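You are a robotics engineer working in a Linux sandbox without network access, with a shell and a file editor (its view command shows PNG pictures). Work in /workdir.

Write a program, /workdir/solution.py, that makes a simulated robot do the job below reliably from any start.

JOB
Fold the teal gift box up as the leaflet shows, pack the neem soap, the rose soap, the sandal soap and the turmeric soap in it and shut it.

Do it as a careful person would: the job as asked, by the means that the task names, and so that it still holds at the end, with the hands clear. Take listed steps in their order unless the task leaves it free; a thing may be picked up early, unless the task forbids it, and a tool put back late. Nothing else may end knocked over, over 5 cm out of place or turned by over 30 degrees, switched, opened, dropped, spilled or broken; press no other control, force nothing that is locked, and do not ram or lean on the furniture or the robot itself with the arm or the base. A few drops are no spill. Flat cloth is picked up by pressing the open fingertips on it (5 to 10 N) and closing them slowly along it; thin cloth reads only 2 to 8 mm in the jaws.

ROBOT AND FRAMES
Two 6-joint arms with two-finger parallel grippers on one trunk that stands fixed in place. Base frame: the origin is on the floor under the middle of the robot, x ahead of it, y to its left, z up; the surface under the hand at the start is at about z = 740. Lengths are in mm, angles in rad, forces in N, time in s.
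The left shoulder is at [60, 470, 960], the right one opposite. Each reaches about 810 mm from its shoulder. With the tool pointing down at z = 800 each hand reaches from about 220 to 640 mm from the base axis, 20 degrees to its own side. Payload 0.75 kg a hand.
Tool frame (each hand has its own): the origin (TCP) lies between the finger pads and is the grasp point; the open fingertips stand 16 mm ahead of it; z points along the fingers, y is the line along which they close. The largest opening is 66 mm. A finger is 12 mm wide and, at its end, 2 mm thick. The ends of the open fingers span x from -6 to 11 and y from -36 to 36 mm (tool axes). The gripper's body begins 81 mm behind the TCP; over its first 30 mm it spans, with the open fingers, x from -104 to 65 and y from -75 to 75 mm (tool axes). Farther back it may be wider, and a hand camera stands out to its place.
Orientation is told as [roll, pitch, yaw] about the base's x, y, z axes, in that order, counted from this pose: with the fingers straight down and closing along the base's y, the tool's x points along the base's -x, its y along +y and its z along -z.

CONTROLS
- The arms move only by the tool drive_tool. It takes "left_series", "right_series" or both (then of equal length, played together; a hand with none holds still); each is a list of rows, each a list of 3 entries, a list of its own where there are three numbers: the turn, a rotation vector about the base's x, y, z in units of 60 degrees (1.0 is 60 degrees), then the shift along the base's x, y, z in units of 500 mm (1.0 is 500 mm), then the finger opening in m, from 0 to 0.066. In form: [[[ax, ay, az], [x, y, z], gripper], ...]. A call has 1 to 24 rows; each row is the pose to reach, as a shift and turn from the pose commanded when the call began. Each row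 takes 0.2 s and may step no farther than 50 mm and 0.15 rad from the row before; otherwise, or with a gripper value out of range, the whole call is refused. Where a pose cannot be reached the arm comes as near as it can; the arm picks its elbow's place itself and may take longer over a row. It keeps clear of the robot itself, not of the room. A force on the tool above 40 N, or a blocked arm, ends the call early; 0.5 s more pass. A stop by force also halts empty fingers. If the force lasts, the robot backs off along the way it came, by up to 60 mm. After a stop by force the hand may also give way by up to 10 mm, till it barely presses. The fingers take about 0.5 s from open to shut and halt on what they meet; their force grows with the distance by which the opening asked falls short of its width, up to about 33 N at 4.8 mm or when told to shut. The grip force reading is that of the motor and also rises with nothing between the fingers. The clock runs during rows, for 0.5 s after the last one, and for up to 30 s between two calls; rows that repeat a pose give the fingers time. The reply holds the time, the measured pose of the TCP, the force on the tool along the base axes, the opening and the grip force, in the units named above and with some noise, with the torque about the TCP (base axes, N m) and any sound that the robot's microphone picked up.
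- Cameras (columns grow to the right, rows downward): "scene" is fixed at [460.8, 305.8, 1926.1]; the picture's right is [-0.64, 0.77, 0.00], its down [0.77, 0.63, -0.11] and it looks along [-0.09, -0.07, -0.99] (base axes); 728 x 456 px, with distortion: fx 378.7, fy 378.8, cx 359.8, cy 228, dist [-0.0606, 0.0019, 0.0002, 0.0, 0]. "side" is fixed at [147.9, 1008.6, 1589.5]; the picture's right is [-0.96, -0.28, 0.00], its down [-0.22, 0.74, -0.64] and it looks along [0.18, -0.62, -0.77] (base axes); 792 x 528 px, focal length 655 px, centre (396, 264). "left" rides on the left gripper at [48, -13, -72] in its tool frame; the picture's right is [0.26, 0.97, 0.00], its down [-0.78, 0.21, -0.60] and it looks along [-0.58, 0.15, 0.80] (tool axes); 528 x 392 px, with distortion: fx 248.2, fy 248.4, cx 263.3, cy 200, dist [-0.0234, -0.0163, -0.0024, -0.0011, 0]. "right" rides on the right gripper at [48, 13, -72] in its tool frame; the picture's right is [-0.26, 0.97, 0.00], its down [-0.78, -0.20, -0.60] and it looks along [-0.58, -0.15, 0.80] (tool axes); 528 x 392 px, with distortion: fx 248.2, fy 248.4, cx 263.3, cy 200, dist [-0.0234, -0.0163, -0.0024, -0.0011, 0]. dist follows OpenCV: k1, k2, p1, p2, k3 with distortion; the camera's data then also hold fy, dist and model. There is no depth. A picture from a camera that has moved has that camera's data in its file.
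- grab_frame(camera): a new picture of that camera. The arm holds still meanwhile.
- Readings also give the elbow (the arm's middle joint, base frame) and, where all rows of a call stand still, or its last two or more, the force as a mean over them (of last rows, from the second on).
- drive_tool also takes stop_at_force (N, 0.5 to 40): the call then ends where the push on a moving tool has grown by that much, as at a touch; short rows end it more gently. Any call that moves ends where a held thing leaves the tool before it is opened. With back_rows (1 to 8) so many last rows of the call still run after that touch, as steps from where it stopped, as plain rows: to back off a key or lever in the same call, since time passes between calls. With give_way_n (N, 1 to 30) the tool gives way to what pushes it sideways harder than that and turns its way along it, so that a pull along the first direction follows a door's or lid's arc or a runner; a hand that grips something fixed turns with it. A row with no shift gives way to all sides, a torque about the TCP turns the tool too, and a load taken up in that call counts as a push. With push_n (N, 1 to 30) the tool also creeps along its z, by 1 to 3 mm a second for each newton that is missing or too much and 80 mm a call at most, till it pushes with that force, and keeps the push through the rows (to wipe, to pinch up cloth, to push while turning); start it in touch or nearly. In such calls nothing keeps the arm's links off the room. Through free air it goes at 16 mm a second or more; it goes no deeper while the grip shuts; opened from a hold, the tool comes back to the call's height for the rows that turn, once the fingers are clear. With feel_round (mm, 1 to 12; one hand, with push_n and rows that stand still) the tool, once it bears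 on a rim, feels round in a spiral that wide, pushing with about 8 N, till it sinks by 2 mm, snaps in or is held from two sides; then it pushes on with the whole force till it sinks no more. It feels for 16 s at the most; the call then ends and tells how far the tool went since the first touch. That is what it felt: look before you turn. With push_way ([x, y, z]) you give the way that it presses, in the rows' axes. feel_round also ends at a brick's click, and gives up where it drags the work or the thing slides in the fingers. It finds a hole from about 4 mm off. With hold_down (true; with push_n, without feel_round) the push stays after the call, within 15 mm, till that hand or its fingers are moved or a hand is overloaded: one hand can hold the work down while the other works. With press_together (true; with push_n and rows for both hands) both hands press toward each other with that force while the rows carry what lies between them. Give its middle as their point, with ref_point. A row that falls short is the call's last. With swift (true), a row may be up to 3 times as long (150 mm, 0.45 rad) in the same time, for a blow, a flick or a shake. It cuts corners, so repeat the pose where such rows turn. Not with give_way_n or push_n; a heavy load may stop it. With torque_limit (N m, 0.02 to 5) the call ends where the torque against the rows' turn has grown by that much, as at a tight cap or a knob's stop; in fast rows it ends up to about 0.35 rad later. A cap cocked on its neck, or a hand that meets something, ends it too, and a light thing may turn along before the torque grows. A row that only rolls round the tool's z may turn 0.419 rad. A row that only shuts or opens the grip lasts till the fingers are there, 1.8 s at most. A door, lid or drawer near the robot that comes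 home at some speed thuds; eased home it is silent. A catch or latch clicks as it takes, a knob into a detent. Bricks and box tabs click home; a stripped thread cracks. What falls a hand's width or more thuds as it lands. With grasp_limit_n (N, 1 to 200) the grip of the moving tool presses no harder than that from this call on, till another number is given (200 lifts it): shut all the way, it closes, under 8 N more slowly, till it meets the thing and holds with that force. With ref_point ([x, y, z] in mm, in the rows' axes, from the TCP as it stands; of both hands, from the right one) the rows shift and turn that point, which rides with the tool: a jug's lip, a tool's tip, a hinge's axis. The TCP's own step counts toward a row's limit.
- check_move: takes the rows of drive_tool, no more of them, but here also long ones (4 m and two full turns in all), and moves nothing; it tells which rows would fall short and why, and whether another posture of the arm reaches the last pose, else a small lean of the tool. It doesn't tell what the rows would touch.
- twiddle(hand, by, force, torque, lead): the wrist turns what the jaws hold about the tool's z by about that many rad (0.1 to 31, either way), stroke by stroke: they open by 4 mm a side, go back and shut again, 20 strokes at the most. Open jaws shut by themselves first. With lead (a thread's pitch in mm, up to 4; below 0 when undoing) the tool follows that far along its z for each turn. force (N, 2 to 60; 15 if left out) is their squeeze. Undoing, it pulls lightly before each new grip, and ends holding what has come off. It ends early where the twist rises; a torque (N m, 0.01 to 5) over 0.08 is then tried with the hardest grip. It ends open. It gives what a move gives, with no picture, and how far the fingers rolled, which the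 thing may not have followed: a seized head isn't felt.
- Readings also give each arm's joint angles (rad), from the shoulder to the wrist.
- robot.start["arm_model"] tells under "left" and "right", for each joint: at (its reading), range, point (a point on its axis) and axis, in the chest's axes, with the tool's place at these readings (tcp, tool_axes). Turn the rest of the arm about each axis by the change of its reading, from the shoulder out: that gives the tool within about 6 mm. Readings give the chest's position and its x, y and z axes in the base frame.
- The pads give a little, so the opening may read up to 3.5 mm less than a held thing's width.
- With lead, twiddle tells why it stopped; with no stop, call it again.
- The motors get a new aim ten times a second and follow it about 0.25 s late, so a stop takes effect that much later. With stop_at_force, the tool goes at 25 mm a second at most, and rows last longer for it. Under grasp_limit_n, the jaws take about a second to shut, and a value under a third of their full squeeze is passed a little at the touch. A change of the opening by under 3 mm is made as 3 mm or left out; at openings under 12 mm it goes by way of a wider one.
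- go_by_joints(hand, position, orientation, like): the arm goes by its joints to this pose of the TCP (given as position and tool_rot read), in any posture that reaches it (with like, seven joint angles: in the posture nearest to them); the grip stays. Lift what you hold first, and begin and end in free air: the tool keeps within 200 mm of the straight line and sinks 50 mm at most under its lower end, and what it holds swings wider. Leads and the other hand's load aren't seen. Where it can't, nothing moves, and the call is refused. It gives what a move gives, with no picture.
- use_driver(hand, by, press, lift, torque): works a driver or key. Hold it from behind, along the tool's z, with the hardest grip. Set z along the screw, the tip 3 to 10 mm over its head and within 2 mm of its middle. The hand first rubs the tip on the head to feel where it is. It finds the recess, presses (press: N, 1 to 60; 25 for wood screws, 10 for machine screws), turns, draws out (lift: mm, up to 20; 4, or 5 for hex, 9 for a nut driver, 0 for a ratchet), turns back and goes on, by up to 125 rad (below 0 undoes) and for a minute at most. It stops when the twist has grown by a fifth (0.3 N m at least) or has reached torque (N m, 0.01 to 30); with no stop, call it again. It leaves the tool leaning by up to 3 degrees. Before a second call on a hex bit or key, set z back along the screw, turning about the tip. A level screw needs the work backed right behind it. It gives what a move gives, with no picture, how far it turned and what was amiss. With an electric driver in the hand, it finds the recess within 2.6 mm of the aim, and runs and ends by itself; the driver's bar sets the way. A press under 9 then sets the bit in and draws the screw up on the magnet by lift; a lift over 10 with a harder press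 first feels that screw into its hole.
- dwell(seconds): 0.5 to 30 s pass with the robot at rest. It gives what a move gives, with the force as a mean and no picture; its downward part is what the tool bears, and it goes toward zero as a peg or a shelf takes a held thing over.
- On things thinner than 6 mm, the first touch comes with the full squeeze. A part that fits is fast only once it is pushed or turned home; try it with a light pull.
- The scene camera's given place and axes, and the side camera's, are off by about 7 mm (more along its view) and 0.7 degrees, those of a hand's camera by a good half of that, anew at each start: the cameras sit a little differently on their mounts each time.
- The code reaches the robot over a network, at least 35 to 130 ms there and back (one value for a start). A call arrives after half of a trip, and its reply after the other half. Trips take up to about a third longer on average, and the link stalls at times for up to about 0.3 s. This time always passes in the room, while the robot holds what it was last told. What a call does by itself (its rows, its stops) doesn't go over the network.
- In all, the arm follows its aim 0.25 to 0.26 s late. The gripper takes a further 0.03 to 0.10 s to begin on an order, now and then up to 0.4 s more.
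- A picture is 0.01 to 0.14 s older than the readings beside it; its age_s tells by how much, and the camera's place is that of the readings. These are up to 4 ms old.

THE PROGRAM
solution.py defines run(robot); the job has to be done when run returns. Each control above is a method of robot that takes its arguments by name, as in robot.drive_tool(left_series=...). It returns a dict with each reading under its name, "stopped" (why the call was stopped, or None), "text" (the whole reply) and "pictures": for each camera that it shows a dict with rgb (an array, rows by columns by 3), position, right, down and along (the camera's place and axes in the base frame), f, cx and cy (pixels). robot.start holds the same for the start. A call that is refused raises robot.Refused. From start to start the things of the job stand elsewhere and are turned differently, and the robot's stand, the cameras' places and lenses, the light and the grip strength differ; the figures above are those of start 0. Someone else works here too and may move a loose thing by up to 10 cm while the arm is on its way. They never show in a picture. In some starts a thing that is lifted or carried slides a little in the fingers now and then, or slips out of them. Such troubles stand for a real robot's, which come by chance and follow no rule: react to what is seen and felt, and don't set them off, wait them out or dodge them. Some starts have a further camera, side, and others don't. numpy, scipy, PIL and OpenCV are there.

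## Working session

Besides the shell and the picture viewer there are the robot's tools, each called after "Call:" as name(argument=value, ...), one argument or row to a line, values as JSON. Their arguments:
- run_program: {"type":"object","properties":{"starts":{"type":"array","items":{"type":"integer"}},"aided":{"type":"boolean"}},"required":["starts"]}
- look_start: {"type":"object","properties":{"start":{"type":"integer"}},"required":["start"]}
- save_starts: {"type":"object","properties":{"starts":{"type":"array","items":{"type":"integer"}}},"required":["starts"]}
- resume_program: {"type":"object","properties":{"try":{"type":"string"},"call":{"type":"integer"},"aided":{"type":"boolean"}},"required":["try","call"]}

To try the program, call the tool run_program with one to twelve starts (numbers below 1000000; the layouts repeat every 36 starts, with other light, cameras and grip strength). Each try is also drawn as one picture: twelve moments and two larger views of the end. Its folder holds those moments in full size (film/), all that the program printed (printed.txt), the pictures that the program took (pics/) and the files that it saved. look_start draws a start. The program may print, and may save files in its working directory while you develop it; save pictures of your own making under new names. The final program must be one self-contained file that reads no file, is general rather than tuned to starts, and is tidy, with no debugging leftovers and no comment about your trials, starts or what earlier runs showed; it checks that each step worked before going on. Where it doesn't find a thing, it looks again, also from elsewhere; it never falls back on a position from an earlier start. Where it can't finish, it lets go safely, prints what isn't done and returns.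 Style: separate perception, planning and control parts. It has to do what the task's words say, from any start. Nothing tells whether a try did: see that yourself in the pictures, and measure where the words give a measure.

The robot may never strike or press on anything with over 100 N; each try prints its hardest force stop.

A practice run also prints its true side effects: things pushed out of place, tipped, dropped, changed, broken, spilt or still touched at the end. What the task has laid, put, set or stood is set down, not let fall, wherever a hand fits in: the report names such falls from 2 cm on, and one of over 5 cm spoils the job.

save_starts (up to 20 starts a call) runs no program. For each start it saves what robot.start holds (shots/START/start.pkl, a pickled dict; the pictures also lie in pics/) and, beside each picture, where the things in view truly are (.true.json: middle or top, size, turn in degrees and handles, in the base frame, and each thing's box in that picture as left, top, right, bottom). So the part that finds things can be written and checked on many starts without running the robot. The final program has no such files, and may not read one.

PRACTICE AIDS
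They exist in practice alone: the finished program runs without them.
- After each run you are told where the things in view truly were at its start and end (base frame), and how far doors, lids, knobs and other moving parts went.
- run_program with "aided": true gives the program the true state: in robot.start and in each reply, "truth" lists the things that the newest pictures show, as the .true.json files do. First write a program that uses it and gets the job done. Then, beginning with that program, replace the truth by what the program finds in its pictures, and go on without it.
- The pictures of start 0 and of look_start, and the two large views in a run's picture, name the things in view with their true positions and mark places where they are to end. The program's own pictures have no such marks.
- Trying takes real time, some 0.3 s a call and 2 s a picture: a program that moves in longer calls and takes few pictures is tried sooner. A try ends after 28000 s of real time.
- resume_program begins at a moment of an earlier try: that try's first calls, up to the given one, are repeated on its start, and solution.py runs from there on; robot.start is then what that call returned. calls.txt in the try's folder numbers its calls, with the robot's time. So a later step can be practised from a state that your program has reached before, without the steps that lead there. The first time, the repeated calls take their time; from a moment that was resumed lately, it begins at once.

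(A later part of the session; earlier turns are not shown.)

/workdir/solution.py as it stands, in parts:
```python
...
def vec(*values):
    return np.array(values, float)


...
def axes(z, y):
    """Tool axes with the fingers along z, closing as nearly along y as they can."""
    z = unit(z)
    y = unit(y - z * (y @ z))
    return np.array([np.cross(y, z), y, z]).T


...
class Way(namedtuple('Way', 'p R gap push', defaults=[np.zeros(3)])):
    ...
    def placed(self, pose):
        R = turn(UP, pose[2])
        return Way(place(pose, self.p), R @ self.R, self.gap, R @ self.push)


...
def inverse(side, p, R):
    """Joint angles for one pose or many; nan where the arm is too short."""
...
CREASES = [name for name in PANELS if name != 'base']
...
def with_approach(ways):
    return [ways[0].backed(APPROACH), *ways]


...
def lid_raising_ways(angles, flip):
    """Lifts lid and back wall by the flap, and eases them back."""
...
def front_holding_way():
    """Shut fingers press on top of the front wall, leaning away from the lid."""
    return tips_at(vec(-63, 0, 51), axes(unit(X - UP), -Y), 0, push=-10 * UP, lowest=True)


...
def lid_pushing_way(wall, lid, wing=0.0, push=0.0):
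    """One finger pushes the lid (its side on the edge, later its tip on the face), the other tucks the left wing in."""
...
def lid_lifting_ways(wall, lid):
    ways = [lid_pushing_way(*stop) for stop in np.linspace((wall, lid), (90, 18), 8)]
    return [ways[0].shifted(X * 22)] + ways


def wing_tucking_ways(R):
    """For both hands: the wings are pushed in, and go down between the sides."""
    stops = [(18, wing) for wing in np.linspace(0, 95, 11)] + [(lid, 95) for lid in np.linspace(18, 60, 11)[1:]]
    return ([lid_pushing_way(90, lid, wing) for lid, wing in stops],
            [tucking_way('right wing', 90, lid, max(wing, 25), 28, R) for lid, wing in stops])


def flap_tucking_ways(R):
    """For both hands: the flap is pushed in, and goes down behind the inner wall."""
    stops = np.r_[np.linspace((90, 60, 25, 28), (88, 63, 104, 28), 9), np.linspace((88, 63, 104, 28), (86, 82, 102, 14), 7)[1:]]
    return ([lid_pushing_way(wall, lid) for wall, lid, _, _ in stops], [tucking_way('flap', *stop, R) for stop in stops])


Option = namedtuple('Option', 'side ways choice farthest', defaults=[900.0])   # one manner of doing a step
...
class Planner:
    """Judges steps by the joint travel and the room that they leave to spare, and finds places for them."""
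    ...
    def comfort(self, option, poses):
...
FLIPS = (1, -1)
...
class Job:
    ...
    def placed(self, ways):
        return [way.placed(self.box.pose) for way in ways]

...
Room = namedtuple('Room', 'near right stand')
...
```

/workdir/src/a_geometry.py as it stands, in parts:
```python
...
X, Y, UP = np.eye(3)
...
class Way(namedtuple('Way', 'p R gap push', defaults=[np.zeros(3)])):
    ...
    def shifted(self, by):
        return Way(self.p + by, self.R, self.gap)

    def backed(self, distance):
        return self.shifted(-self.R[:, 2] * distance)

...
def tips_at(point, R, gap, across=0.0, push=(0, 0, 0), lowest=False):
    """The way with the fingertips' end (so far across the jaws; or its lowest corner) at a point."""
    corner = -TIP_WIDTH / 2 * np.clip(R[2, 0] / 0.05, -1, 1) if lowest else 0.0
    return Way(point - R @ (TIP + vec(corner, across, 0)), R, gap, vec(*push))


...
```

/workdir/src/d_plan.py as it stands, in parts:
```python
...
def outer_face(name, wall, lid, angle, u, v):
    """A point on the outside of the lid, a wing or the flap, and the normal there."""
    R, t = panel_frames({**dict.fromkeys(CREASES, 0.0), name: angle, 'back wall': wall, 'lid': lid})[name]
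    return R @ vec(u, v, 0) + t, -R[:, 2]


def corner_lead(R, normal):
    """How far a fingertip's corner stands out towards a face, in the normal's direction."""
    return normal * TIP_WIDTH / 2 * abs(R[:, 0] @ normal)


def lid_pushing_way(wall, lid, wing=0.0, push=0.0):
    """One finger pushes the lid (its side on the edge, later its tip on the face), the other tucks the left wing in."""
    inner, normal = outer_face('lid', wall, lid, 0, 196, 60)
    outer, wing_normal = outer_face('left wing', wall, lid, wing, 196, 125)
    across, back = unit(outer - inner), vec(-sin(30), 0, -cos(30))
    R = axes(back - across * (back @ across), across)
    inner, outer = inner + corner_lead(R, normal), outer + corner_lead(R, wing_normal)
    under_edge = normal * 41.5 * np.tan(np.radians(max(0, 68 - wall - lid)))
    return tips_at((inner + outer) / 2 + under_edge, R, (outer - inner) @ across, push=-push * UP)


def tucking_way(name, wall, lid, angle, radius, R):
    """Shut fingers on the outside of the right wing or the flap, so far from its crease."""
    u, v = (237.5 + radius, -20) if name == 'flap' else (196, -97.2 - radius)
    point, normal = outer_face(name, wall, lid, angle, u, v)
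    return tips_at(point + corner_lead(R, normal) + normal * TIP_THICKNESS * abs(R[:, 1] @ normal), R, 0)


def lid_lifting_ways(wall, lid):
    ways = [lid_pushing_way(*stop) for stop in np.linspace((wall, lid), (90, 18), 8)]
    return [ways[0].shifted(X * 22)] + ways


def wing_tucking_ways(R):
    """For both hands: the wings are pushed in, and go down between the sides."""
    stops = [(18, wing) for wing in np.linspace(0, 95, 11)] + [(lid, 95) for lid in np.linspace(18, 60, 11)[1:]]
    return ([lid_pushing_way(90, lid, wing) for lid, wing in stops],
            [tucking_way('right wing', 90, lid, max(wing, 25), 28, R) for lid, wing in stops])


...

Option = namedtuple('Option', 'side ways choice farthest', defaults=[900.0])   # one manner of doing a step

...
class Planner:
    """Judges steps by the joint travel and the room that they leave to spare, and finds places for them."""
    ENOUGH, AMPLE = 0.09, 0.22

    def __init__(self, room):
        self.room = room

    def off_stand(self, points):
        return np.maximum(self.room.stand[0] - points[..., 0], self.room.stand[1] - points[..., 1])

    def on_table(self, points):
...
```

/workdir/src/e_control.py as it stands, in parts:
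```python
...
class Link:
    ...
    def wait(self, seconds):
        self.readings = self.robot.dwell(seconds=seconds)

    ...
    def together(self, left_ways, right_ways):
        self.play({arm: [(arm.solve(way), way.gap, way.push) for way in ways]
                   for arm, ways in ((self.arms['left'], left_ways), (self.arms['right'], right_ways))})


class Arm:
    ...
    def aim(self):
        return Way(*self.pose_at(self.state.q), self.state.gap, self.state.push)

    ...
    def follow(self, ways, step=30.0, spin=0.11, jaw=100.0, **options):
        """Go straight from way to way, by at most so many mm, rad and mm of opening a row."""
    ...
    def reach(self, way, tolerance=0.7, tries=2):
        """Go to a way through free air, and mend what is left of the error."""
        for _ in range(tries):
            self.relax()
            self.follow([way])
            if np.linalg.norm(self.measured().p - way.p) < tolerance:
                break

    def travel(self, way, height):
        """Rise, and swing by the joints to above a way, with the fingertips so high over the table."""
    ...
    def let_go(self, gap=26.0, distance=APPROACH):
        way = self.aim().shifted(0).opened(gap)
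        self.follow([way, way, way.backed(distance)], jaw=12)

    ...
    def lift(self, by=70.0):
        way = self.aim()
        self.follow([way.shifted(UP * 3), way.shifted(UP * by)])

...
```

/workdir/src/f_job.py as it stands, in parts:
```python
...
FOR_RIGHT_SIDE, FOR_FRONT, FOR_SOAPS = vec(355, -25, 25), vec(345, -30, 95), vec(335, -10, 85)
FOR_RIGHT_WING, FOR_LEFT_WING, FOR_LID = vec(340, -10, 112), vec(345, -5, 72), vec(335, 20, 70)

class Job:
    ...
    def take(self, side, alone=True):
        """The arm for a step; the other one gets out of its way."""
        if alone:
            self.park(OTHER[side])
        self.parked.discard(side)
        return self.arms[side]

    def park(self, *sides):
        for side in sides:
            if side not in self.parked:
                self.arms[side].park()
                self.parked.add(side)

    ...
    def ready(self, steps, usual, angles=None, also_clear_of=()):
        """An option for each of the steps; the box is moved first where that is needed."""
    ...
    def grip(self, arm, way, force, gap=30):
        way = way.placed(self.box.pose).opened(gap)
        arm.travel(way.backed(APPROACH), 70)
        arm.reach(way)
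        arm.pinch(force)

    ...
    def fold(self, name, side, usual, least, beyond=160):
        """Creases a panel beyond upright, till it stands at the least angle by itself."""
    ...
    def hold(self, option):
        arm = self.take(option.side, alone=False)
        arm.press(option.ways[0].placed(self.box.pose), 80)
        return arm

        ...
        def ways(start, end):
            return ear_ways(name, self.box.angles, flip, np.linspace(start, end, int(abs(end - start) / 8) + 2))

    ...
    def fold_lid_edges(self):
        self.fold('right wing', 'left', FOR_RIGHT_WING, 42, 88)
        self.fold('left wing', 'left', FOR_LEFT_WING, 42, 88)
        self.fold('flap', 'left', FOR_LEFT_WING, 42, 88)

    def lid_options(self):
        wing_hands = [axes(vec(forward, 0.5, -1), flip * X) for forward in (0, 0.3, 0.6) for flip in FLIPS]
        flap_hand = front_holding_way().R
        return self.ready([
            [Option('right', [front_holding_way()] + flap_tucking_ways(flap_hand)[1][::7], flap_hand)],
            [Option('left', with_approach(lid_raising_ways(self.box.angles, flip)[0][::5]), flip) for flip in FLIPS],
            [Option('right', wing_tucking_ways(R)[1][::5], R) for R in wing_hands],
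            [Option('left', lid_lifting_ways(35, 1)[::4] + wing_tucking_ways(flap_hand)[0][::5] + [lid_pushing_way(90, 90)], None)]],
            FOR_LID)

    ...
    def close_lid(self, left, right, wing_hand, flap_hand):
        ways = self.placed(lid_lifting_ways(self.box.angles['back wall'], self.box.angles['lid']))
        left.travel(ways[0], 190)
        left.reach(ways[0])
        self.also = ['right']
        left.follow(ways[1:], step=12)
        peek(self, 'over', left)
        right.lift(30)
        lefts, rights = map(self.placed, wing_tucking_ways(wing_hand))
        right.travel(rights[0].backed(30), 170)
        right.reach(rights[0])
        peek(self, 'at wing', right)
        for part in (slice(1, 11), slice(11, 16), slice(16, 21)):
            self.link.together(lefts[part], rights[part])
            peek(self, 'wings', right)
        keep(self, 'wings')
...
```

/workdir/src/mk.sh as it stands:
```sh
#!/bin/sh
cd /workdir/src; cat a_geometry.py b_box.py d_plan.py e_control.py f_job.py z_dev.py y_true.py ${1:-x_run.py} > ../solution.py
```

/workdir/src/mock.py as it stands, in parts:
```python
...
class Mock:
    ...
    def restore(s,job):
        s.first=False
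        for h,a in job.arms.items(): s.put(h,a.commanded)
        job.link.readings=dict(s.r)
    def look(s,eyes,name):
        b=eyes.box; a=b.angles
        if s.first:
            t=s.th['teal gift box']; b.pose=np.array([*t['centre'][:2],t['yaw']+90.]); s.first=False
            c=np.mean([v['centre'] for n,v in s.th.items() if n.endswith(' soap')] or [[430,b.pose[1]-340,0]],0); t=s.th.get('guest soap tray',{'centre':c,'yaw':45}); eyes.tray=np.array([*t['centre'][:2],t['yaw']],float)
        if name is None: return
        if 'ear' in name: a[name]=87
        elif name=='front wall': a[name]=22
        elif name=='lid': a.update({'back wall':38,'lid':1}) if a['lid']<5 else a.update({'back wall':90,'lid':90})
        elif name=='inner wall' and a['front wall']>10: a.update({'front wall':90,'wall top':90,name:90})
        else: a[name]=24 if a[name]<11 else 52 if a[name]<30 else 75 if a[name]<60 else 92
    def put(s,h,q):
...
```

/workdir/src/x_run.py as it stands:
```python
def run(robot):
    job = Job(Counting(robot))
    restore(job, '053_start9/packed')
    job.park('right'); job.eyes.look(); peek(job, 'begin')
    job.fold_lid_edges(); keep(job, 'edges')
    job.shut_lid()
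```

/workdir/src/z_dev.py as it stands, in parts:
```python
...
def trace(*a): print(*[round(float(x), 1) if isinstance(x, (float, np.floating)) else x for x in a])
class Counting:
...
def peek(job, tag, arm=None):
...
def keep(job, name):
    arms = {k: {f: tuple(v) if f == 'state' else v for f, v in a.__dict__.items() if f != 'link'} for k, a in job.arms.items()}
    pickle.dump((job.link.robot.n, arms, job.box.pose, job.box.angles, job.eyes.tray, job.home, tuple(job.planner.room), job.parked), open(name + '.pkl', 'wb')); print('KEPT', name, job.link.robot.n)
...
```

```bash
cd /workdir && cat > /tmp/a.py <<'E'
import runpy,numpy as np
g=runpy.run_path('/workdir/solution.py'); globals().update(g)
np.set_printoptions(precision=2)
P=Planner(Room(177,-510,(472,279)))
ang={**dict.fromkeys(CREASES,0.),'flap':52}
fh=front_holding_way().R
wing_hands = [axes(vec(forward, 0.5, -1), flip * X) for forward in (0, 0.3, 0.6) for flip in FLIPS]
steps={'front':[Option('right', [front_holding_way()] + flap_tucking_ways(fh)[1][::7], fh)],
'raise':[Option('left', with_approach(lid_raising_ways(ang, flip)[0][::5]), flip) for flip in FLIPS],
'wing':[Option('right', wing_tucking_ways(R)[1][::5], R) for R in wing_hands],
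'lift':[Option('left', lid_lifting_ways(35, 1)[::4],None)],'cage':[Option('left',wing_tucking_ways(fh)[0][::5] + [lid_pushing_way(90, 90)], None)]}
for pose in [(320,-20,45),(335,20,70),(330,0,60),(330,0,80),(330,-30,80),(350,0,90),(330,40,90),(320,20,50)]:
    print(pose,{k:[round(P.comfort(o,vec(*pose))[0],2) for o in v] for k,v in steps.items()})
for w in lid_lifting_ways(35, 1)[::4]+wing_tucking_ways(fh)[0][::5]:
    print(w.p,w.R[:,2],w.gap,inverse('left',*w.placed(vec(330,0,70))[:2]))
E
python3 /tmp/a.py | sed 's/np.float64//g'
```

```text
(320, -20, 45) {'front': [(-0.27)], 'raise': [(-1.0), (-0.35)], 'wing': [(0.44), (0.45), (0.56), (0.56), (0.31), (0.3)], 'lift': [(-0.37)], 'cage': [(-0.1)]}
(335, 20, 70) {'front': [(0.01)], 'raise': [(-1.0), (-0.52)], 'wing': [(-1.0), (-1.0), (-1.0), (-1.0), (0.27), (0.3)], 'lift': [(0.43)], 'cage': [(-1.0)]}
(330, 0, 60) {'front': [(-0.12)], 'raise': [(-1.0), (-0.77)], 'wing': [(-1.0), (-1.0), (0.33), (0.35), (0.5), (0.52)], 'lift': [(0.05)], 'cage': [(-1.0)]}
(330, 0, 80) {'front': [(0.19)], 'raise': [(-1.0), (-0.33)], 'wing': [(-1.0), (-1.0), (-1.0), (-1.0), (0.11), (0.17)], 'lift': [(0.3)], 'cage': [(-1.0)]}
(330, -30, 80) {'front': [(0.23)], 'raise': [(-1.0), (-1.0)], 'wing': [(-1.0), (-1.0), (-1.0), (-1.0), (0.25), (0.29)], 'lift': [(0.3)], 'cage': [(-1.0)]}
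(350, 0, 90) {'front': [(0.34)], 'raise': [(-1.0), (0.05)], 'wing': [(-1.0), (-1.0), (-1.0), (-1.0), (-1.0), (-1.0)], 'lift': [(0.16)], 'cage': [(-1.0)]}
(330, 40, 90) {'front': [(0.28)], 'raise': [(-1.0), (0.22)], 'wing': [(-1.0), (-1.0), (-1.0), (-1.0), (-1.0), (-1.0)], 'lift': [(0.04)], 'cage': [(-1.0)]}
(320, 20, 50) {'front': [(-0.16)], 'raise': [(-1.0), (-0.89)], 'wing': [(0.2), (0.21), (0.48), (0.49), (0.37), (0.36)], 'lift': [(-0.38)], 'cage': [(-0.17)]}
[224.65  92.5   62.32] [-0.5   0.   -0.87] 65.0 [-0.43  0.33  2.21 -0.83  0.74 -0.98]
[142.47  92.5  125.98] [-0.5   0.   -0.87] 65.0 [-0.67  0.2   2.11 -0.73  0.79 -1.38]
[ 57.91  92.5  140.18] [-0.5   0.   -0.87] 65.0 [-0.89  0.26  1.96 -0.68  0.76 -1.65]
[ 57.91  92.5  140.18] [-0.5   0.   -0.87] 65.0 [-0.89  0.26  1.96 -0.68  0.76 -1.65]
[ 46.01  94.81 136.81] [-0.43 -0.25 -0.87] 63.52634513465972 [-1.03  0.19  2.07 -0.45  0.42 -2.18]
[ 37.49  87.96 135.44] [-0.25 -0.41 -0.88] 50.45888985276316 [-1.17  0.22  2.03  0.32  0.42  3.02]
[ 13.43  89.03 115.43] [-0.26 -0.56 -0.78] 48.81389954931454 [-1.28  0.3   2.07  1.11  0.33  2.35]
[-0.75 88.14 87.29] [-0.39 -0.63 -0.67] 46.497130231063004 [-1.28  0.41  2.15  2.2   0.35  1.47]
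```

```bash
cd /workdir && python3 - <<'E'
p='src/d_plan.py'; s=open(p).read()
s=s.replace("def lid_pushing_way(wall, lid, wing=0.0, push=0.0):","def lid_pushing_way(wall, lid, wing=0.0):")
s=s.replace("R = axes(back - across * (back @ across), across)","R = axes(back - across * (back @ across), -across)")
s=s.replace("(outer - inner) @ across, push=-push * UP)","(outer - inner) @ across)")
open(p,'w').write(s)
p='src/f_job.py'; s=open(p).read()
a=s.index('    def lid_options'); b=s.index("        ways = self.placed(lid_lifting_ways(")
s=s[:a]+'''    def raise_lid(self):
        options = [Option('left', with_approach(lid_raising_ways(self.box.angles, flip)[0][::5]), flip) for flip in FLIPS]
        up, back = lid_raising_ways(self.box.angles, self.ready([options], self.box.pose)[0].choice)
        arm = self.take('left')
        self.grip(arm, up[0], 20)
        arm.follow(self.placed(up[1:]), step=20)
        self.link.wait(3)
        peek(self, 'lid up', arm)
        arm.follow(self.placed(back), step=20)
        arm.let_go(40)
        self.eyes.look('left', 'lid')
        peek(self, 'lid rests')
        keep(self, 'lidup')

    def shut_lid(self):
        self.raise_lid()
        wing_hands = [axes(vec(forward, 0.5, -1), flip * X) for forward in (0.3, 0.6, 0.9) for flip in FLIPS]
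        flap_hand = front_holding_way().R
        front, wing, _ = self.ready([
            [Option('right', [front_holding_way()] + flap_tucking_ways(flap_hand)[1][::7], None)],
            [Option('right', wing_tucking_ways(R)[1][::5], R) for R in wing_hands],
            [Option('left', lid_lifting_ways(35, 1)[::4] + wing_tucking_ways(flap_hand)[0][::5], None)]], FOR_LID)
        self.park('left')
        self.close_lid(self.take('left', alone=False), self.hold(front), wing.choice, flap_hand)

    def close_lid(self, left, right, wing_hand, flap_hand):
'''+s[b:]
s=s.replace("vec(335, 20, 70)","vec(335, 0, 75)")
open(p,'w').write(s)
E
cd src && sh mk.sh && python3 mock.py 9 | grep -i "mock\|error\|carried\|line"
```

```text
carried right [340.   0.  72.] [340.   0.  72.]
carried right [310.   0.  87.] [310.   0.  87.]
carried right [ 410. -110.   80.] [ 410. -110.   80.]
mock ok 9 105 calls 274 s
```

Call:
resume_program(
  try="053_start9",
  call=395,
  aided=true,
)

```text
start 9: the program crashed; ended at 938 s after 128 calls; force stops 1, the hardest at 59 N; side effects: soap dish was pushed out of place; gift box lid is still touched; gift box roll is still touched; picture: runs/058_start9/film.png
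truly, at the start (base frame, mm): teal gift box middle [342.0, 49.0, 741.0], turned -95.0 degrees; neem soap middle [480.0, -239.0, 754.0], turned -100.0 degrees; teal gift box inside top [344.0, 49.0, 743.0], turned -95.0 degrees; rose soap middle [399.0, -220.0, 754.0], turned -105.0 degrees; sandal soap middle [457.0, -340.0, 754.0], turned -107.0 degrees; turmeric soap middle [375.0, -321.0, 754.0], turned -101.0 degrees; teal gift box back wall middle [433.0, 41.0, 741.0], turned to 0.0 degrees (shut 90.0, open 0.0); guest soap tray middle [428.0, -280.0, 747.0], turned 167.0 degrees; teal gift box right side middle [331.0, -76.0, 741.0], turned to 0.0 degrees (shut 90.0, open 0.0); teal gift box front wall middle [252.0, 56.0, 741.0], turned to -0.0 degrees (shut 90.0, open 0.0); teal gift box right back ear middle [421.0, -84.0, 741.0], turned to 0.0 degrees (shut 90.0, open 0.0); teal gift box wall top middle [224.0, 59.0, 741.0], turned to -0.0 degrees (shut 90.0, open 0.0); teal gift box right front ear middle [239.0, -68.0, 741.0], turned to -0.0 degrees (shut 90.0, open 0.0); teal gift box left side middle [353.0, 174.0, 741.0], turned to -0.0 degrees (shut 90.0, open 0.0); teal gift box inner wall middle [198.0, 61.0, 741.0], turned to 0.0 degrees (shut 90.0, open 0.0); teal gift box lid middle [518.0, 34.0, 741.0], turned to 0.0 degrees (shut 90.0, open 0.0)
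truly, at the end (base frame, mm): teal gift box middle [412.0, -118.0, 742.0], turned -11.0 degrees; neem soap middle [359.0, -146.0, 754.0], turned 169.0 degrees; teal gift box inside top [412.0, -116.0, 743.0], turned -11.0 degrees; rose soap middle [448.0, -163.0, 754.0], turned -11.0 degrees; sandal soap middle [365.0, -107.0, 754.0], turned 169.0 degrees; turmeric soap middle [455.0, -124.0, 754.0], turned -11.0 degrees; teal gift box wall top middle [400.0, -181.0, 790.0], turned to 90.4 degrees (shut 90.0, open 0.0); teal gift box inner wall middle [401.0, -177.0, 766.0], turned to 88.8 degrees (shut 90.0, open 0.0); teal gift box front wall middle [399.0, -184.0, 766.0], turned to 89.3 degrees (shut 90.0, open 0.0); teal gift box left lid wing middle [340.0, 78.0, 755.0], turned to 50.6 degrees (shut 90.0, open 0.0); teal gift box left front ear middle [329.0, -167.0, 765.0], turned to 89.6 degrees (shut 90.0, open 0.0); teal gift box lid flap middle [459.0, 127.0, 757.0], turned to 51.3 degrees (shut 90.0, open 0.0); teal gift box lid middle [445.0, 55.0, 742.0], turned to 0.0 degrees (shut 90.0, open 0.0); teal gift box left side middle [312.0, -99.0, 766.0], turned to 90.1 degrees (shut 90.0, open 0.0); teal gift box right side middle [512.0, -137.0, 766.0], turned to 89.7 degrees (shut 90.0, open 0.0); teal gift box left back ear middle [351.0, -39.0, 766.0], turned to 83.9 degrees (shut 90.0, open 0.0)
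truly, parts that move: teal gift box back wall turns from 90 (shut) to 0 (open) degrees: 0 at the start, -0.1 to 9.5 on the way, 0 at the end; teal gift box right side turns from 90 (shut) to 0 (open) degrees: 0 at the start, 0 to 90.7 on the way, 89.7 at the end; teal gift box front wall turns from 90 (shut) to 0 (open) degrees: -0 at the start, -0 to 89.5 on the way, 89.3 at the end; teal gift box right back ear turns from 90 (shut) to 0 (open) degrees: 0 at the start, 0 to 85.6 on the way, 85.3 at the end; teal gift box wall top turns from 90 (shut) to 0 (open) degrees: -0 at the start, -0 to 90.4 on the way, 90.4 at the end; teal gift box right front ear turns from 90 (shut) to 0 (open) degrees: -0 at the start, -0 to -0 on the way, -0 at the end; teal gift box left side turns from 90 (shut) to 0 (open) degrees: -0 at the start, -0 to 90.2 on the way, 90.1 at the end; teal gift box inner wall turns from 90 (shut) to 0 (open) degrees: 0 at the start, 0 to 98.1 on the way, 88.8 at the end
399 begin  | 323 -41 741 102.0 wt=90 lfe=90
right wing 0.4 [323. -41. 102.]
  closed 12.5
408   tilted err [ 3.  3. -9.] w 20.5/20 grip 0.1 F [-9. -4. 12.] | 324 -38 742 101.0 iw=89 ls=90 lbe=84 rs=90 rbe=86 rw=4
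right wing 3.7 [321. -36. 101.]
  closed 12.5
420   tilted err [ 7. -2. -3.] w 36.5/20 grip 9.4 F [-0. -8. 19.] | 319 -37 742 104.0 rw=48
right wing 23.8 [315. -40. 104.]
430   bent  | 314 -41 742 105.0 rw=88
right wing 49.3 [313. -42. 105.]
left wing 0.8 [313. -42. 105.]
carried right [340.   0.  72.] [341.   1.  74.]
  closed 9.9
453   tilted err [-2. -1. -3.] w 36.5/20 grip 9.8 F [-1.  7. 22.] | 343 -3 742 73.0 lw=51 rw=49
left wing 28.9 [344.   1.  73.]
463   bent  | 343 1 742 73.0 lw=90
left wing 50.9 [345.   0.  73.]
flap 0.1 [345.   0.  73.]
  closed 11.2
475   tilted err [ 6. -0. -2.] w 36.9/20 grip 10.1 F [11.  5. 24.] | 345 -6 742 73.0 f=50 lw=51
flap 27.2 [337.  -6.  72.]
485   bent  | 337 -6 742 72.0 f=91
flap 51.4 [337. -10.  72.]
KEPT edges 488
carried right [310.   0.  87.] [311.   1.  87.]
504 lid up err [-2. -0.  2.] w 2.3/0 grip 19.6 F [13.  7. -1.] | 315 -107 771 89.0 bw=9 l=9 f=71
     lid at [142.   4. 102.]
508 lid rests  | 316 -21 741 88.0 bw=-0 l=0 f=51
KEPT lidup 508
carried right [ 410. -110.   80.] [ 409. -110.   81.]
  !! 522 stopped in row 9 (left hand): the force on the tool passed its limit at 59 N (the readings []
Traceback (most recent call last):
  File "solution.py", line 1196, in run
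    job.shut_lid()
    ~~~~~~~~~~~~^^
  File "solution.py", line 1082, in shut_lid
    self.close_lid(self.take('left', alone=False), self.hold(front), wing.choice, flap_hand)
    ~~~~~~~~~~~~~~^^^^^^^^^^^^^^^^^^^^^^^^^^^^^^^^^^^^^^^^^^^^^^^^^^^^^^^^^^^^^^^^^^^^^^^^^^
  File "solution.py", line 1087, in close_lid
    left.reach(ways[0])
    ~~~~~~~~~~^^^^^^^^^
  File "solution.py", line 708, in reach
    self.follow([way])
    ~~~~~~~~~~~^^^^^^^
  File "solution.py", line 702, in follow
    self.link.play({self: steps}, **options)
    ~~~~~~~~~~~~~~^^^^^^^^^^^^^^^^^^^^^^^^^^
  File "solution.py", line 588, in play
    raise Blocked(why)
<run_path>.Blocked: stopped in row 9 (left hand): the force on the tool passed its limit at 59 N (the readings are from after the stop); the commanded pose is now the measured one
```

```bash
cd /workdir && python3 - <<'E'
p='src/f_job.py'; s=open(p).read()
s=s.replace("""        up, back = lid_raising_ways(self.box.angles, self.ready([options], self.box.pose)[0].choice)
        arm = self.take('left')
""","""        front, raising = self.ready([[Option('right', [front_holding_way()], None)], options], self.box.pose)
        up, back = lid_raising_ways(self.box.angles, raising.choice)
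        self.park('left')
        holder, arm = self.hold(front), self.take('left', alone=False)
""").replace("""        arm.let_go(40)
        self.eyes.look('left', 'lid')""","""        arm.let_go(40)
        holder.lift()
        self.eyes.look('left', 'lid')""")
s=s.replace("for lid, wing in","for lid, wing in")
open(p,'w').write(s)
p='src/d_plan.py'; s=open(p).read()
s=s.replace("(90, 18), 8)","(90, 24), 9)").replace("[(18, wing) for","[(24, wing) for").replace("np.linspace(18, 60, 11)","np.linspace(24, 60, 11)")
s=s.replace("ENOUGH, AMPLE = 0.09, 0.22","ENOUGH, AMPLE = 0.09, 0.16")
open(p,'w').write(s)
open('src/x_run.py','w').write('''def run(robot):
    job = Job(Counting(robot))
    restore(job, '058_start9/edges')
    job.park('left'); job.eyes.look(); peek(job, 'begin'); trace(job.box.angles)
    job.shut_lid()
''')
E
cd src && sh mk.sh && python3 mock.py 9 | grep -i "mock\|error\|carried\|line"
```

```text
carried right [310. -10.  87.] [310. -10.  87.]
carried right [390. -40.  80.] [390. -40.  80.]
mock ok 9 56 calls 151 s
```

Call:
resume_program(
  try="058_start9",
  call=488,
  aided=true,
)

```text
start 9: the program ran to its end; ended at 1027 s after 92 calls; force stops 0; side effects: soap dish was pushed out of place; picture: runs/059_start9/film.png
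truly, at the start (base frame, mm): teal gift box middle [342.0, 49.0, 741.0], turned -95.0 degrees; neem soap middle [480.0, -239.0, 754.0], turned -100.0 degrees; teal gift box inside top [344.0, 49.0, 743.0], turned -95.0 degrees; rose soap middle [399.0, -220.0, 754.0], turned -105.0 degrees; sandal soap middle [457.0, -340.0, 754.0], turned -107.0 degrees; turmeric soap middle [375.0, -321.0, 754.0], turned -101.0 degrees; teal gift box back wall middle [433.0, 41.0, 741.0], turned to 0.0 degrees (shut 90.0, open 0.0); guest soap tray middle [428.0, -280.0, 747.0], turned 167.0 degrees; teal gift box right side middle [331.0, -76.0, 741.0], turned to 0.0 degrees (shut 90.0, open 0.0); teal gift box front wall middle [252.0, 56.0, 741.0], turned to -0.0 degrees (shut 90.0, open 0.0); teal gift box right back ear middle [421.0, -84.0, 741.0], turned to 0.0 degrees (shut 90.0, open 0.0); teal gift box wall top middle [224.0, 59.0, 741.0], turned to -0.0 degrees (shut 90.0, open 0.0); teal gift box right front ear middle [239.0, -68.0, 741.0], turned to -0.0 degrees (shut 90.0, open 0.0); teal gift box left side middle [353.0, 174.0, 741.0], turned to -0.0 degrees (shut 90.0, open 0.0); teal gift box inner wall middle [198.0, 61.0, 741.0], turned to 0.0 degrees (shut 90.0, open 0.0); teal gift box lid middle [518.0, 34.0, 741.0], turned to 0.0 degrees (shut 90.0, open 0.0)
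truly, at the end (base frame, mm): teal gift box middle [389.0, -40.0, 741.0], turned -9.0 degrees; neem soap middle [341.0, -56.0, 753.0], turned 173.0 degrees; teal gift box inside top [389.0, -38.0, 743.0], turned -9.0 degrees; rose soap middle [431.0, -64.0, 753.0], turned -6.0 degrees; sandal soap middle [346.0, -8.0, 753.0], turned 173.0 degrees; turmeric soap middle [438.0, -17.0, 753.0], turned -10.0 degrees; teal gift box wall top middle [379.0, -103.0, 790.0], turned to 90.2 degrees (shut 90.0, open 0.0); teal gift box front wall middle [379.0, -106.0, 766.0], turned to 89.4 degrees (shut 90.0, open 0.0); teal gift box inner wall middle [380.0, -99.0, 766.0], turned to 88.9 degrees (shut 90.0, open 0.0); teal gift box left front ear middle [308.0, -92.0, 766.0], turned to 89.6 degrees (shut 90.0, open 0.0); teal gift box left side middle [288.0, -25.0, 766.0], turned to 89.7 degrees (shut 90.0, open 0.0); teal gift box right side middle [490.0, -56.0, 766.0], turned to 89.2 degrees (shut 90.0, open 0.0); teal gift box left back ear middle [325.0, 36.0, 766.0], turned to 84.6 degrees (shut 90.0, open 0.0); teal gift box right back ear middle [473.0, 13.0, 766.0], turned to 86.0 degrees (shut 90.0, open 0.0); teal gift box back wall middle [403.0, 49.0, 746.0], turned to 11.6 degrees (shut 90.0, open 0.0); teal gift box left lid wing middle [309.0, 149.0, 776.0], turned to 50.8 degrees (shut 90.0, open 0.0)
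truly, parts that move: teal gift box back wall turns from 90 (shut) to 0 (open) degrees: 0 at the start, -0.1 to 78.2 on the way, 11.6 at the end; teal gift box right side turns from 90 (shut) to 0 (open) degrees: 0 at the start, 0 to 90.7 on the way, 89.2 at the end; teal gift box front wall turns from 90 (shut) to 0 (open) degrees: -0 at the start, -0 to 89.4 on the way, 89.4 at the end; teal gift box right back ear turns from 90 (shut) to 0 (open) degrees: 0 at the start, 0 to 86 on the way, 86 at the end; teal gift box wall top turns from 90 (shut) to 0 (open) degrees: -0 at the start, -0 to 90.2 on the way, 90.2 at the end; teal gift box right front ear turns from 90 (shut) to 0 (open) degrees: -0 at the start, -0 to 89.6 on the way, 89.6 at the end; teal gift box left side turns from 90 (shut) to 0 (open) degrees: -0 at the start, -0 to 90.2 on the way, 89.7 at the end; teal gift box inner wall turns from 90 (shut) to 0 (open) degrees: 0 at the start, 0 to 89 on the way, 88.9 at the end
491 begin  | 337 -10 741 72.0 f=51 lw=51
{'front wall': 89.4, 'wall top': 90.1, 'inner wall': 89.0, 'back wall': np.float64(0.0), 'lid': -0.0, 'flap': 51.4, 'left side': 90.1, 'left front ear': 89.6, 'left back ear': 84.0, 'left wing': 50.8, 'right side': 90.7, 'right front ear': 84.2, 'right back ear': 85.5, 'right wing': 49.1}
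carried right [310. -10.  87.] [311.  -9.  87.]
509 lid up err [-1.  4.  2.] w 2.3/0 grip 19.6 F [23. 13. -5.] | 312 -10 743 86.0 wt=90 iw=89 bw=78 l=8 f=29 ls=90 lfe=90 rs=90 rw=49
     lid at [ 78.  -1. 111.]
514 lid rests  | 311 -12 741 86.0 fw=89 l=0 f=46
     lid at [155.  -0.  65.]
KEPT lidup 514
carried right [390. -40.  80.] [389. -40.  81.]
532 over err [-3.  2.  0.] w 65.4/65 grip 0.1 F [11. 10.  1.] | 389 -40 741 81.0 bw=12 l=-2 lbe=85 rs=89 rbe=86
     lid at [174.   0.  21.]
540 at wing err [-0.  1. -7.] w 0.0/0 grip 4.7 F [ 16. -22.  -4.] | 389 -40 741 81.0 
543 wings err [ -1.  -0. -11.] w 0.0/0 grip 4.2 F [ 18. -24.  -6.] | 389 -40 741 81.0 rfe=90
546 wings err [ -1.   2. -14.] w 0.0/0 grip 4.5 F [ 13. -18.  -4.] | 389 -40 741 81.0 
549 wings err [ 2. -0. -2.] w 0.0/0 grip 4.4 F [ 3. -4.  4.] | 389 -40 741 81.0 
KEPT wings 549
557 at flap err [ 1.  0. -1.] w 0.0/0 grip 4.0 F [ 2. -3.  6.] | 389 -40 741 81.0 
     lid at [174.   0.  21.]
560 flap err [ 1.  0. -1.] w 0.0/0 grip 4.6 F [-11.   8.   5.] | 389 -40 741 81.0 
     lid at [174.   0.  21.]
563 flap err [ 1. -0.  0.] w 0.0/0 grip 4.2 F [ 3. -3.  6.] | 389 -40 741 81.0 
     lid at [174.   0.  21.]
KEPT inside 564
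567 forward err [-3.  3.  2.] w 62.7/65 grip 0.0 F [13. 10.  4.] | 389 -40 741 81.0 
570 pressed err [-3.  2.  1.] w 62.7/65 grip 0.2 F [12.  9.  4.] | 389 -40 741 81.0 
573 pressed err [  0.   3. -11.] w 62.7/65 grip 0.1 F [9. 7. 5.] | 389 -40 741 81.0 
577 shut  | 389 -40 741 81.0 
580 later  | 389 -40 741 81.0
```

```bash
cd /workdir && python3 - <<'E'
p='src/d_plan.py'; s=open(p).read()
s=s.replace("ways[0].shifted(X * 22)","ways[0].shifted(X * 50)")
open(p,'w').write(s)
p='src/f_job.py'; s=open(p).read()
s=s.replace("        self.raise_lid()\n","        if self.box.angles['back wall'] < 20:\n            self.raise_lid()\n")
s=s.replace("        left.follow(ways[1:], step=12)\n        peek(self, 'over', left)\n","        peek(self, 'behind', left)\n        left.follow(ways[1:], step=12)\n        peek(self, 'over', left); keep(self, 'over')\n")
open(p,'w').write(s)
open('src/x_run.py','w').write('''def run(robot):
    job = Job(Counting(robot))
    restore(job, '059_start9/lidup')
    job.shut_lid()
''')
E
cd src && sh mk.sh && python3 mock.py 9 | grep -i "mock\|error\|carried\|line"
```

```text
carried right [390. -40.  80.] [390. -40.  80.]
mock ok 9 37 calls 110 s
```

Call:
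resume_program(
  try="059_start9",
  call=514,
  aided=true,
)

```text
start 9: the program ran to its end; ended at 1028 s after 68 calls; force stops 0; side effects: soap dish was pushed out of place; gift box flap is still touched; picture: runs/060_start9/film.png
truly, at the start (base frame, mm): teal gift box middle [342.0, 49.0, 741.0], turned -95.0 degrees; neem soap middle [480.0, -239.0, 754.0], turned -100.0 degrees; teal gift box inside top [344.0, 49.0, 743.0], turned -95.0 degrees; rose soap middle [399.0, -220.0, 754.0], turned -105.0 degrees; sandal soap middle [457.0, -340.0, 754.0], turned -107.0 degrees; turmeric soap middle [375.0, -321.0, 754.0], turned -101.0 degrees; teal gift box back wall middle [433.0, 41.0, 741.0], turned to 0.0 degrees (shut 90.0, open 0.0); guest soap tray middle [428.0, -280.0, 747.0], turned 167.0 degrees; teal gift box right side middle [331.0, -76.0, 741.0], turned to 0.0 degrees (shut 90.0, open 0.0); teal gift box front wall middle [252.0, 56.0, 741.0], turned to -0.0 degrees (shut 90.0, open 0.0); teal gift box right back ear middle [421.0, -84.0, 741.0], turned to 0.0 degrees (shut 90.0, open 0.0); teal gift box wall top middle [224.0, 59.0, 741.0], turned to -0.0 degrees (shut 90.0, open 0.0); teal gift box right front ear middle [239.0, -68.0, 741.0], turned to -0.0 degrees (shut 90.0, open 0.0); teal gift box left side middle [353.0, 174.0, 741.0], turned to -0.0 degrees (shut 90.0, open 0.0); teal gift box inner wall middle [198.0, 61.0, 741.0], turned to 0.0 degrees (shut 90.0, open 0.0); teal gift box lid middle [518.0, 34.0, 741.0], turned to 0.0 degrees (shut 90.0, open 0.0)
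truly, at the end (base frame, mm): teal gift box middle [406.0, -110.0, 741.0], turned 19.0 degrees; neem soap middle [372.0, -143.0, 753.0], turned -160.0 degrees; rose soap middle [455.0, -109.0, 753.0], turned 21.0 degrees; sandal soap middle [353.0, -96.0, 753.0], turned -162.0 degrees; turmeric soap middle [438.0, -64.0, 753.0], turned 18.0 degrees; teal gift box wall top middle [427.0, -170.0, 789.0], turned to 90.6 degrees (shut 90.0, open 0.0); teal gift box left lid wing middle [284.0, -86.0, 854.0], turned to 50.8 degrees (shut 90.0, open 0.0); teal gift box lid flap middle [385.0, -49.0, 926.0], turned to 46.1 degrees (shut 90.0, open 0.0); teal gift box inner wall middle [426.0, -166.0, 766.0], turned to 88.5 degrees (shut 90.0, open 0.0); teal gift box front wall middle [428.0, -173.0, 766.0], turned to 89.4 degrees (shut 90.0, open 0.0); teal gift box left side middle [310.0, -143.0, 766.0], turned to 89.7 degrees (shut 90.0, open 0.0); teal gift box lid middle [381.0, -37.0, 850.0], turned to 9.2 degrees (shut 90.0, open 0.0); teal gift box left back ear middle [315.0, -74.0, 766.0], turned to 88.9 degrees (shut 90.0, open 0.0); teal gift box back wall middle [383.0, -43.0, 765.0], turned to 79.6 degrees (shut 90.0, open 0.0); teal gift box right side middle [503.0, -76.0, 766.0], turned to 89.3 degrees (shut 90.0, open 0.0); teal gift box right back ear middle [456.0, -25.0, 766.0], turned to 88.8 degrees (shut 90.0, open 0.0)
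truly, parts that move: teal gift box back wall turns from 90 (shut) to 0 (open) degrees: 0 at the start, 0 to 90.5 on the way, 79.6 at the end; teal gift box right side turns from 90 (shut) to 0 (open) degrees: 0 at the start, 0 to 90.7 on the way, 89.3 at the end; teal gift box front wall turns from 90 (shut) to 0 (open) degrees: -0 at the start, -0 to 90.1 on the way, 89.4 at the end; teal gift box right back ear turns from 90 (shut) to 0 (open) degrees: 0 at the start, 0 to 90 on the way, 88.8 at the end; teal gift box wall top turns from 90 (shut) to 0 (open) degrees: -0 at the start, -0 to 90.6 on the way, 90.6 at the end; teal gift box right front ear turns from 90 (shut) to 0 (open) degrees: -0 at the start, -0 to 89.6 on the way, 89.6 at the end; teal gift box left side turns from 90 (shut) to 0 (open) degrees: -0 at the start, -0 to 90.1 on the way, 89.7 at the end; teal gift box inner wall turns from 90 (shut) to 0 (open) degrees: 0 at the start, 0 to 89 on the way, 88.5 at the end
carried right [390. -40.  80.] [387. -40.  81.]
531 behind err [-1. -0. -1.] w 65.4/65 grip 0.1 F [-0.  3. -9.] | 387 -40 741 81.0 fw=90 wt=90 iw=89 f=46 ls=90 lbe=85 lw=51 rs=89 rbe=86
     lid at [156.   0.  63.]
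534 over err [ 2. -2.  1.] w 65.4/65 grip 0.0 F [14. 10.  2.] | 387 -43 741 81.0 bw=90 l=19 lbe=90
     lid at [ 46.   0. 107.]
KEPT over 534
542 at wing err [-0. -0. -1.] w 0.0/0 grip 4.6 F [ 13. -19.   2.] | 382 -53 741 86.0 l=12 rbe=90 rw=50
     lid at [ 53.   5. 109.]
545 wings err [ -2.  -5. -10.] w 0.0/0 grip 3.7 F [ 18. -28.  -6.] | 390 -63 741 90.0 lw=68 rfe=90 rw=94
     lid at [ 51.   8. 108.]
548 wings err [  0.   2. -10.] w 0.0/0 grip 4.5 F [ 10. -14.  -2.] | 406 -80 741 96.0 l=10 lw=51 rw=52
     lid at [ 62.  16. 110.]
551 wings err [ 2.  0. -2.] w 0.0/0 grip 4.6 F [ 1. -1.  5.] | 406 -107 741 108.0 bw=73 l=8 lbe=88 rbe=88
     lid at [ 80.  40. 108.]
KEPT wings 551
559 at flap err [ 1.  1. -1.] w 0.0/0 grip 4.7 F [-9. 12.  3.] | 407 -107 741 108.0 bw=77
     lid at [ 73.  38. 109.]
562 flap err [ 0. -0. -0.] w 0.0/0 grip 4.6 F [-10.   9.   5.] | 407 -107 741 108.0 bw=76
     lid at [ 75.  38. 108.]
565 flap err [ 0. -1.  0.] w 0.0/0 grip 4.3 F [ 3. -2.  6.] | 407 -107 741 108.0 bw=78
     lid at [ 71.  37. 109.]
KEPT inside 566
569 forward err [ 0. -1.  3.] w 65.4/65 grip 0.1 F [13. 10.  5.] | 407 -107 741 108.0 bw=81
     lid at [ 66.  35. 110.]
572 pressed err [-0. -2.  3.] w 65.4/65 grip 0.1 F [13.  8.  6.] | 407 -107 741 108.0 
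     lid at [ 66.  34. 110.]
575 pressed err [  3.   0. -10.] w 65.4/65 grip 0.1 F [11.  9.  4.] | 407 -108 741 108.0 
     lid at [ 69.  35. 109.]
579 shut  | 406 -110 741 109.0 bw=80
     lid at [ 68.  36. 109.]
582 later  | 406 -110 741 109.0 
     lid at [ 68.  36. 109.]
```

```bash
cd /workdir && python3 - <<'E'
p='src/d_plan.py'; s=open(p).read()
a=s.index('def tucking_way'); b=s.index("Option = namedtuple")
s=s[:a]+'''def flap_pushing_way(wall, lid, flap, radius):
    """Shut fingers on the outside of the flap, so far from its crease."""
    point, normal = outer_face('flap', wall, lid, flap, 237.5 + radius, -20)
    R = front_holding_way().R
    return tips_at(point + corner_lead(R, normal), R, 0)


def lid_lowering_ways(wall, lid):
    """Stands the back wall up, pushes the left wing in, and takes the wings down between the sides."""
    stops = np.r_[np.linspace((wall, lid, 0), (90, 24, 0), 9), np.linspace((90, 24, 0), (90, 24, 96), 9)[1:],
                  np.linspace((90, 24, 96), (90, 58, 96), 9)[1:], np.linspace((90, 58, 96), (90, 58, 0), 7)[1:]]
    ways = [lid_pushing_way(*stop) for stop in stops]
    return [ways[0].shifted(X * 50)] + ways


def flap_tucking_ways():
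    """For both hands: the flap is pushed in, and goes down behind the inner wall."""
    stops = np.r_[np.linspace((90, 58, 20, 28), (88, 63, 104, 28), 11), np.linspace((88, 63, 104, 28), (86, 82, 102, 14), 7)[1:]]
    return [lid_pushing_way(wall, lid) for wall, lid, _, _ in stops], [flap_pushing_way(*stop) for stop in stops]


'''+s[b:]
open(p,'w').write(s)
p='src/f_job.py'; s=open(p).read()
s=s.replace("self.fold('right wing', 'left', FOR_RIGHT_WING, 42, 88)","self.fold('right wing', 'left', FOR_RIGHT_WING, 85, 157)")
s=s.replace("vec(335, 0, 75)","vec(330, 30, 90)")
a=s.index('    def raise_lid')
s=s[:a]+'''    def raise_lid(self, arm, flip):
        up, back = lid_raising_ways(self.box.angles, flip)
        self.grip(arm, up[0], 20)
        arm.follow(self.placed(up[1:]), step=20)
        self.link.wait(3)
        arm.follow(self.placed(back), step=20)
        arm.let_go(40)
        self.eyes.look('left', 'lid')
        peek(self, 'lid rests')

    def shut_lid(self):
        front, raising, _ = self.ready([
            [Option('right', [front_holding_way()] + flap_tucking_ways()[1][::8], None)],
            [Option('left', with_approach(lid_raising_ways(self.box.angles, flip)[0][::5]), flip) for flip in FLIPS],
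            [Option('left', lid_lowering_ways(35, 1)[::3], None)]], FOR_LID)
        self.park('left')
        left, right = self.take('left', alone=False), self.hold(front)
        if self.box.angles['back wall'] < 20:
            self.raise_lid(left, raising.choice)
        keep(self, 'lidup')
        self.close_lid(left, right)

    def close_lid(self, left, right):
        ways = self.placed(lid_lowering_ways(self.box.angles['back wall'], self.box.angles['lid']))
        left.travel(ways[0], 190)
        left.reach(ways[0])
        self.also = ['right']
        for part in (ways[1:10], ways[10:18], ways[18:22], ways[22:26], ways[26:]):
            left.follow(part, step=12)
            peek(self, 'lowering', left)
        keep(self, 'wings')
        self.tuck_flap(left, right)

    def tuck_flap(self, left, right):
        lefts, rights = map(self.placed, flap_tucking_ways())
        clear = right.aim().shifted(UP * 3)
        right.follow([clear, clear.backed(60), rights[0].backed(40)])
        right.reach(rights[0])
        peek(self, 'at flap', right)
        for part in (slice(1, 11), slice(11, 17)):
            self.link.together(lefts[part], rights[part])
            peek(self, 'flap', right)
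        right.follow([right.aim().backed(60)])
        keep(self, 'inside')
        left.follow(self.placed([lid_pushing_way(90, 82).shifted(-X * 3)]), step=3)
        peek(self, 'forward', left)
        for push in (0, 8):
            left.follow(self.placed([lid_pushing_way(90, 90).shifted(-X * 3)._replace(push=-push * UP)]), step=3)
            peek(self, 'pressed', left)
        self.link.wait(6)
        left.lift(130)
        peek(self, 'shut')
        self.link.wait(25)
        peek(self, 'later')
'''
open(p,'w').write(s)
open('src/x_run.py','w').write('''def run(robot):
    job = Job(Counting(robot))
    restore(job, '058_start9/edges')
    job.fold_lid_edges(); keep(job, 'edges')
    job.shut_lid()
''')
p='src/mock.py'; s=open(p).read()
s=s.replace("52 if a[name]<30 else 75 if","52 if a[name]<30 else 88 if")
open(p,'w').write(s)
E
cd src && sh mk.sh && python3 mock.py 9 | grep -i "mock\|error\|carried\|line"
```

```text
carried left [350. -10. 112.] [350. -10. 112.]
carried left [340.  30.  90.] [340.  30.  90.]
carried left [340.  30.  90.] [340.  30.  90.]
carried left [340.  30.  90.] [340.  30.  90.]
carried left [340.  30.  90.] [340.  30.  90.]Traceback (most recent call last):
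  File "/workdir/src/mock.py", line 55, in <module>
    m=Mock(int(n)); runpy.run_path('/workdir/solution.py')['run'](m); print('mock ok',n,m.calls,'calls',round(m.t),'s')
                    ~~~~~~~~~~~~~~~~~~~~~~~~~~~~~~~~~~~~~~~~~~~~~^^^
  File "/workdir/solution.py", line 1183, in run
    job.shut_lid()
    ~~~~~~~~~~~~^^
  File "/workdir/solution.py", line 1066, in shut_lid
    front, raising, _ = self.ready([
                        ~~~~~~~~~~^^
        [Option('right', [front_holding_way()] + flap_tucking_ways()[1][::8], None)],
        ^^^^^^^^^^^^^^^^^^^^^^^^^^^^^^^^^^^^^^^^^^^^^^^^^^^^^^^^^^^^^^^^^^^^^^^^^^^^^
        [Option('left', with_approach(lid_raising_ways(self.box.angles, flip)[0][::5]), flip) for flip in FLIPS],
        ^^^^^^^^^^^^^^^^^^^^^^^^^^^^^^^^^^^^^^^^^^^^^^^^^^^^^^^^^^^^^^^^^^^^^^^^^^^^^^^^^^^^^^^^^^^^^^^^^^^^^^^^^
        [Option('left', lid_lowering_ways(35, 1)[::3], None)]], FOR_LID)
        ^^^^^^^^^^^^^^^^^^^^^^^^^^^^^^^^^^^^^^^^^^^^^^^^^^^^^^^^^^^^^^^^
  File "/workdir/solution.py", line 801, in ready
    raise Unfinished('the box cannot be brought within reach')
<run_path>.Unfinished: the box cannot be brought within reach
```

```bash
cd /workdir && cat > /tmp/a.py <<'E'
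import runpy,numpy as np
g=runpy.run_path('/workdir/solution.py'); globals().update(g)
np.set_printoptions(precision=2)
P=Planner(Room(177,-510,(472,279)))
ang={**dict.fromkeys(CREASES,0.),'flap':52}
steps={'front':[Option('right', [front_holding_way()] + flap_tucking_ways()[1][::8], None)],
'raise':[Option('left', with_approach(lid_raising_ways(ang, flip)[0][::5]), flip) for flip in FLIPS],
'lift':[Option('left', lid_lowering_ways(35, 1)[:10:3],None)],'cage':[Option('left',lid_lowering_ways(35, 1)[9::3], None)]}
for pose in [(340,30,90),(330,0,90),(360,0,90),(380,0,90),(330,-30,85),(360,-30,95),(390,-40,80),(360,40,100)]:
    print(pose,{k:[float(round(P.comfort(o,vec(*pose))[0],2)) for o in v] for k,v in steps.items()})
for w in lid_lowering_ways(35, 1)[::3]+with_approach(lid_raising_ways(ang, -1)[0][::5]):
    print(w.p,w.R[:,2],round(w.gap),inverse('left',*w.placed(vec(350,0,90))[:2]))
E
python3 /tmp/a.py
```

```text
(340, 30, 90) {'front': [0.3], 'raise': [-1.0, 0.14], 'lift': [0.08], 'cage': [0.08]}
(330, 0, 90) {'front': [0.32], 'raise': [-1.0, 0.16], 'lift': [0.07], 'cage': [0.06]}
(360, 0, 90) {'front': [0.35], 'raise': [-1.0, -1.0], 'lift': [0.24], 'cage': [0.11]}
(380, 0, 90) {'front': [0.38], 'raise': [-1.0, -1.0], 'lift': [0.27], 'cage': [0.11]}
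(330, -30, 85) {'front': [0.29], 'raise': [-1.0, -1.0], 'lift': [0.21], 'cage': [0.07]}
(360, -30, 95) {'front': [0.46], 'raise': [-1.0, -1.0], 'lift': [0.08], 'cage': [0.11]}
(390, -40, 80) {'front': [0.29], 'raise': [-1.0, -1.0], 'lift': [0.39], 'cage': [0.02]}
(360, 40, 100) {'front': [0.49], 'raise': [-1.0, 0.23], 'lift': [-0.06], 'cage': [0.09]}
[244.86  92.5   66.82] [-0.5   0.   -0.87] 65 [-0.57  0.14  2.54 -1.24  0.46  2.15]
[161.62  92.5  111.73] [-0.5   0.   -0.87] 65 [-0.81  0.11  2.32 -0.87  0.47  1.5 ]
[101.25  92.5  143.1 ] [-0.5   0.   -0.87] 65 [-0.94  0.15  2.12 -0.63  0.53  1.13]
[ 41.55  92.5  141.94] [-0.5   0.   -0.87] 65 [-1.03  0.28  1.92 -0.52  0.54  0.94]
[ 33.    93.83 138.32] [-0.46 -0.21 -0.86] 65 [-1.15  0.28  1.94  0.02  0.39  0.19]
[ 25.54  89.52 135.57] [-0.34 -0.38 -0.86] 58 [-1.25  0.33  1.87  0.54  0.52 -0.54]
[ 17.45  84.91 131.06] [-0.24 -0.49 -0.84] 49 [-1.31  0.41  1.78  0.72  0.69 -0.8 ]
[  4.02  86.55 117.36] [-0.27 -0.58 -0.77] 48 [-1.36  0.47  1.78  0.96  0.67 -0.93]
[ -5.49  87.69 100.69] [-0.34 -0.63 -0.7 ] 47 [-1.38  0.52  1.83  1.25  0.62 -1.09]
[-5.69 92.57 97.68] [-0.44 -0.45 -0.78] 57 [-1.3   0.46  1.88  1.06  0.38 -0.81]
[  0.04  94.07 106.73] [-0.5  -0.12 -0.86] 65 [-1.14  0.42  1.84 -0.28  0.37  0.64]
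[282.14  -4.5   58.53] [-0.62  0.   -0.79] 0 [-0.22  0.36  2.3  -1.17  0.71  0.79]
[257.51  -4.5   27.01] [-0.62  0.   -0.79] 0 [-0.3   0.47  2.26 -1.33  0.65  0.9 ]
[194.55  -4.5  150.14] [-0.09  0.   -1.  ] 0 [-0.72  0.24  1.84 -0.08  1.   -0.68]
[ 63.77  -4.5  200.39] [ 0.47  0.   -0.88] 0 [-1.04  0.99  0.45  0.28  2.12 -0.94]
```

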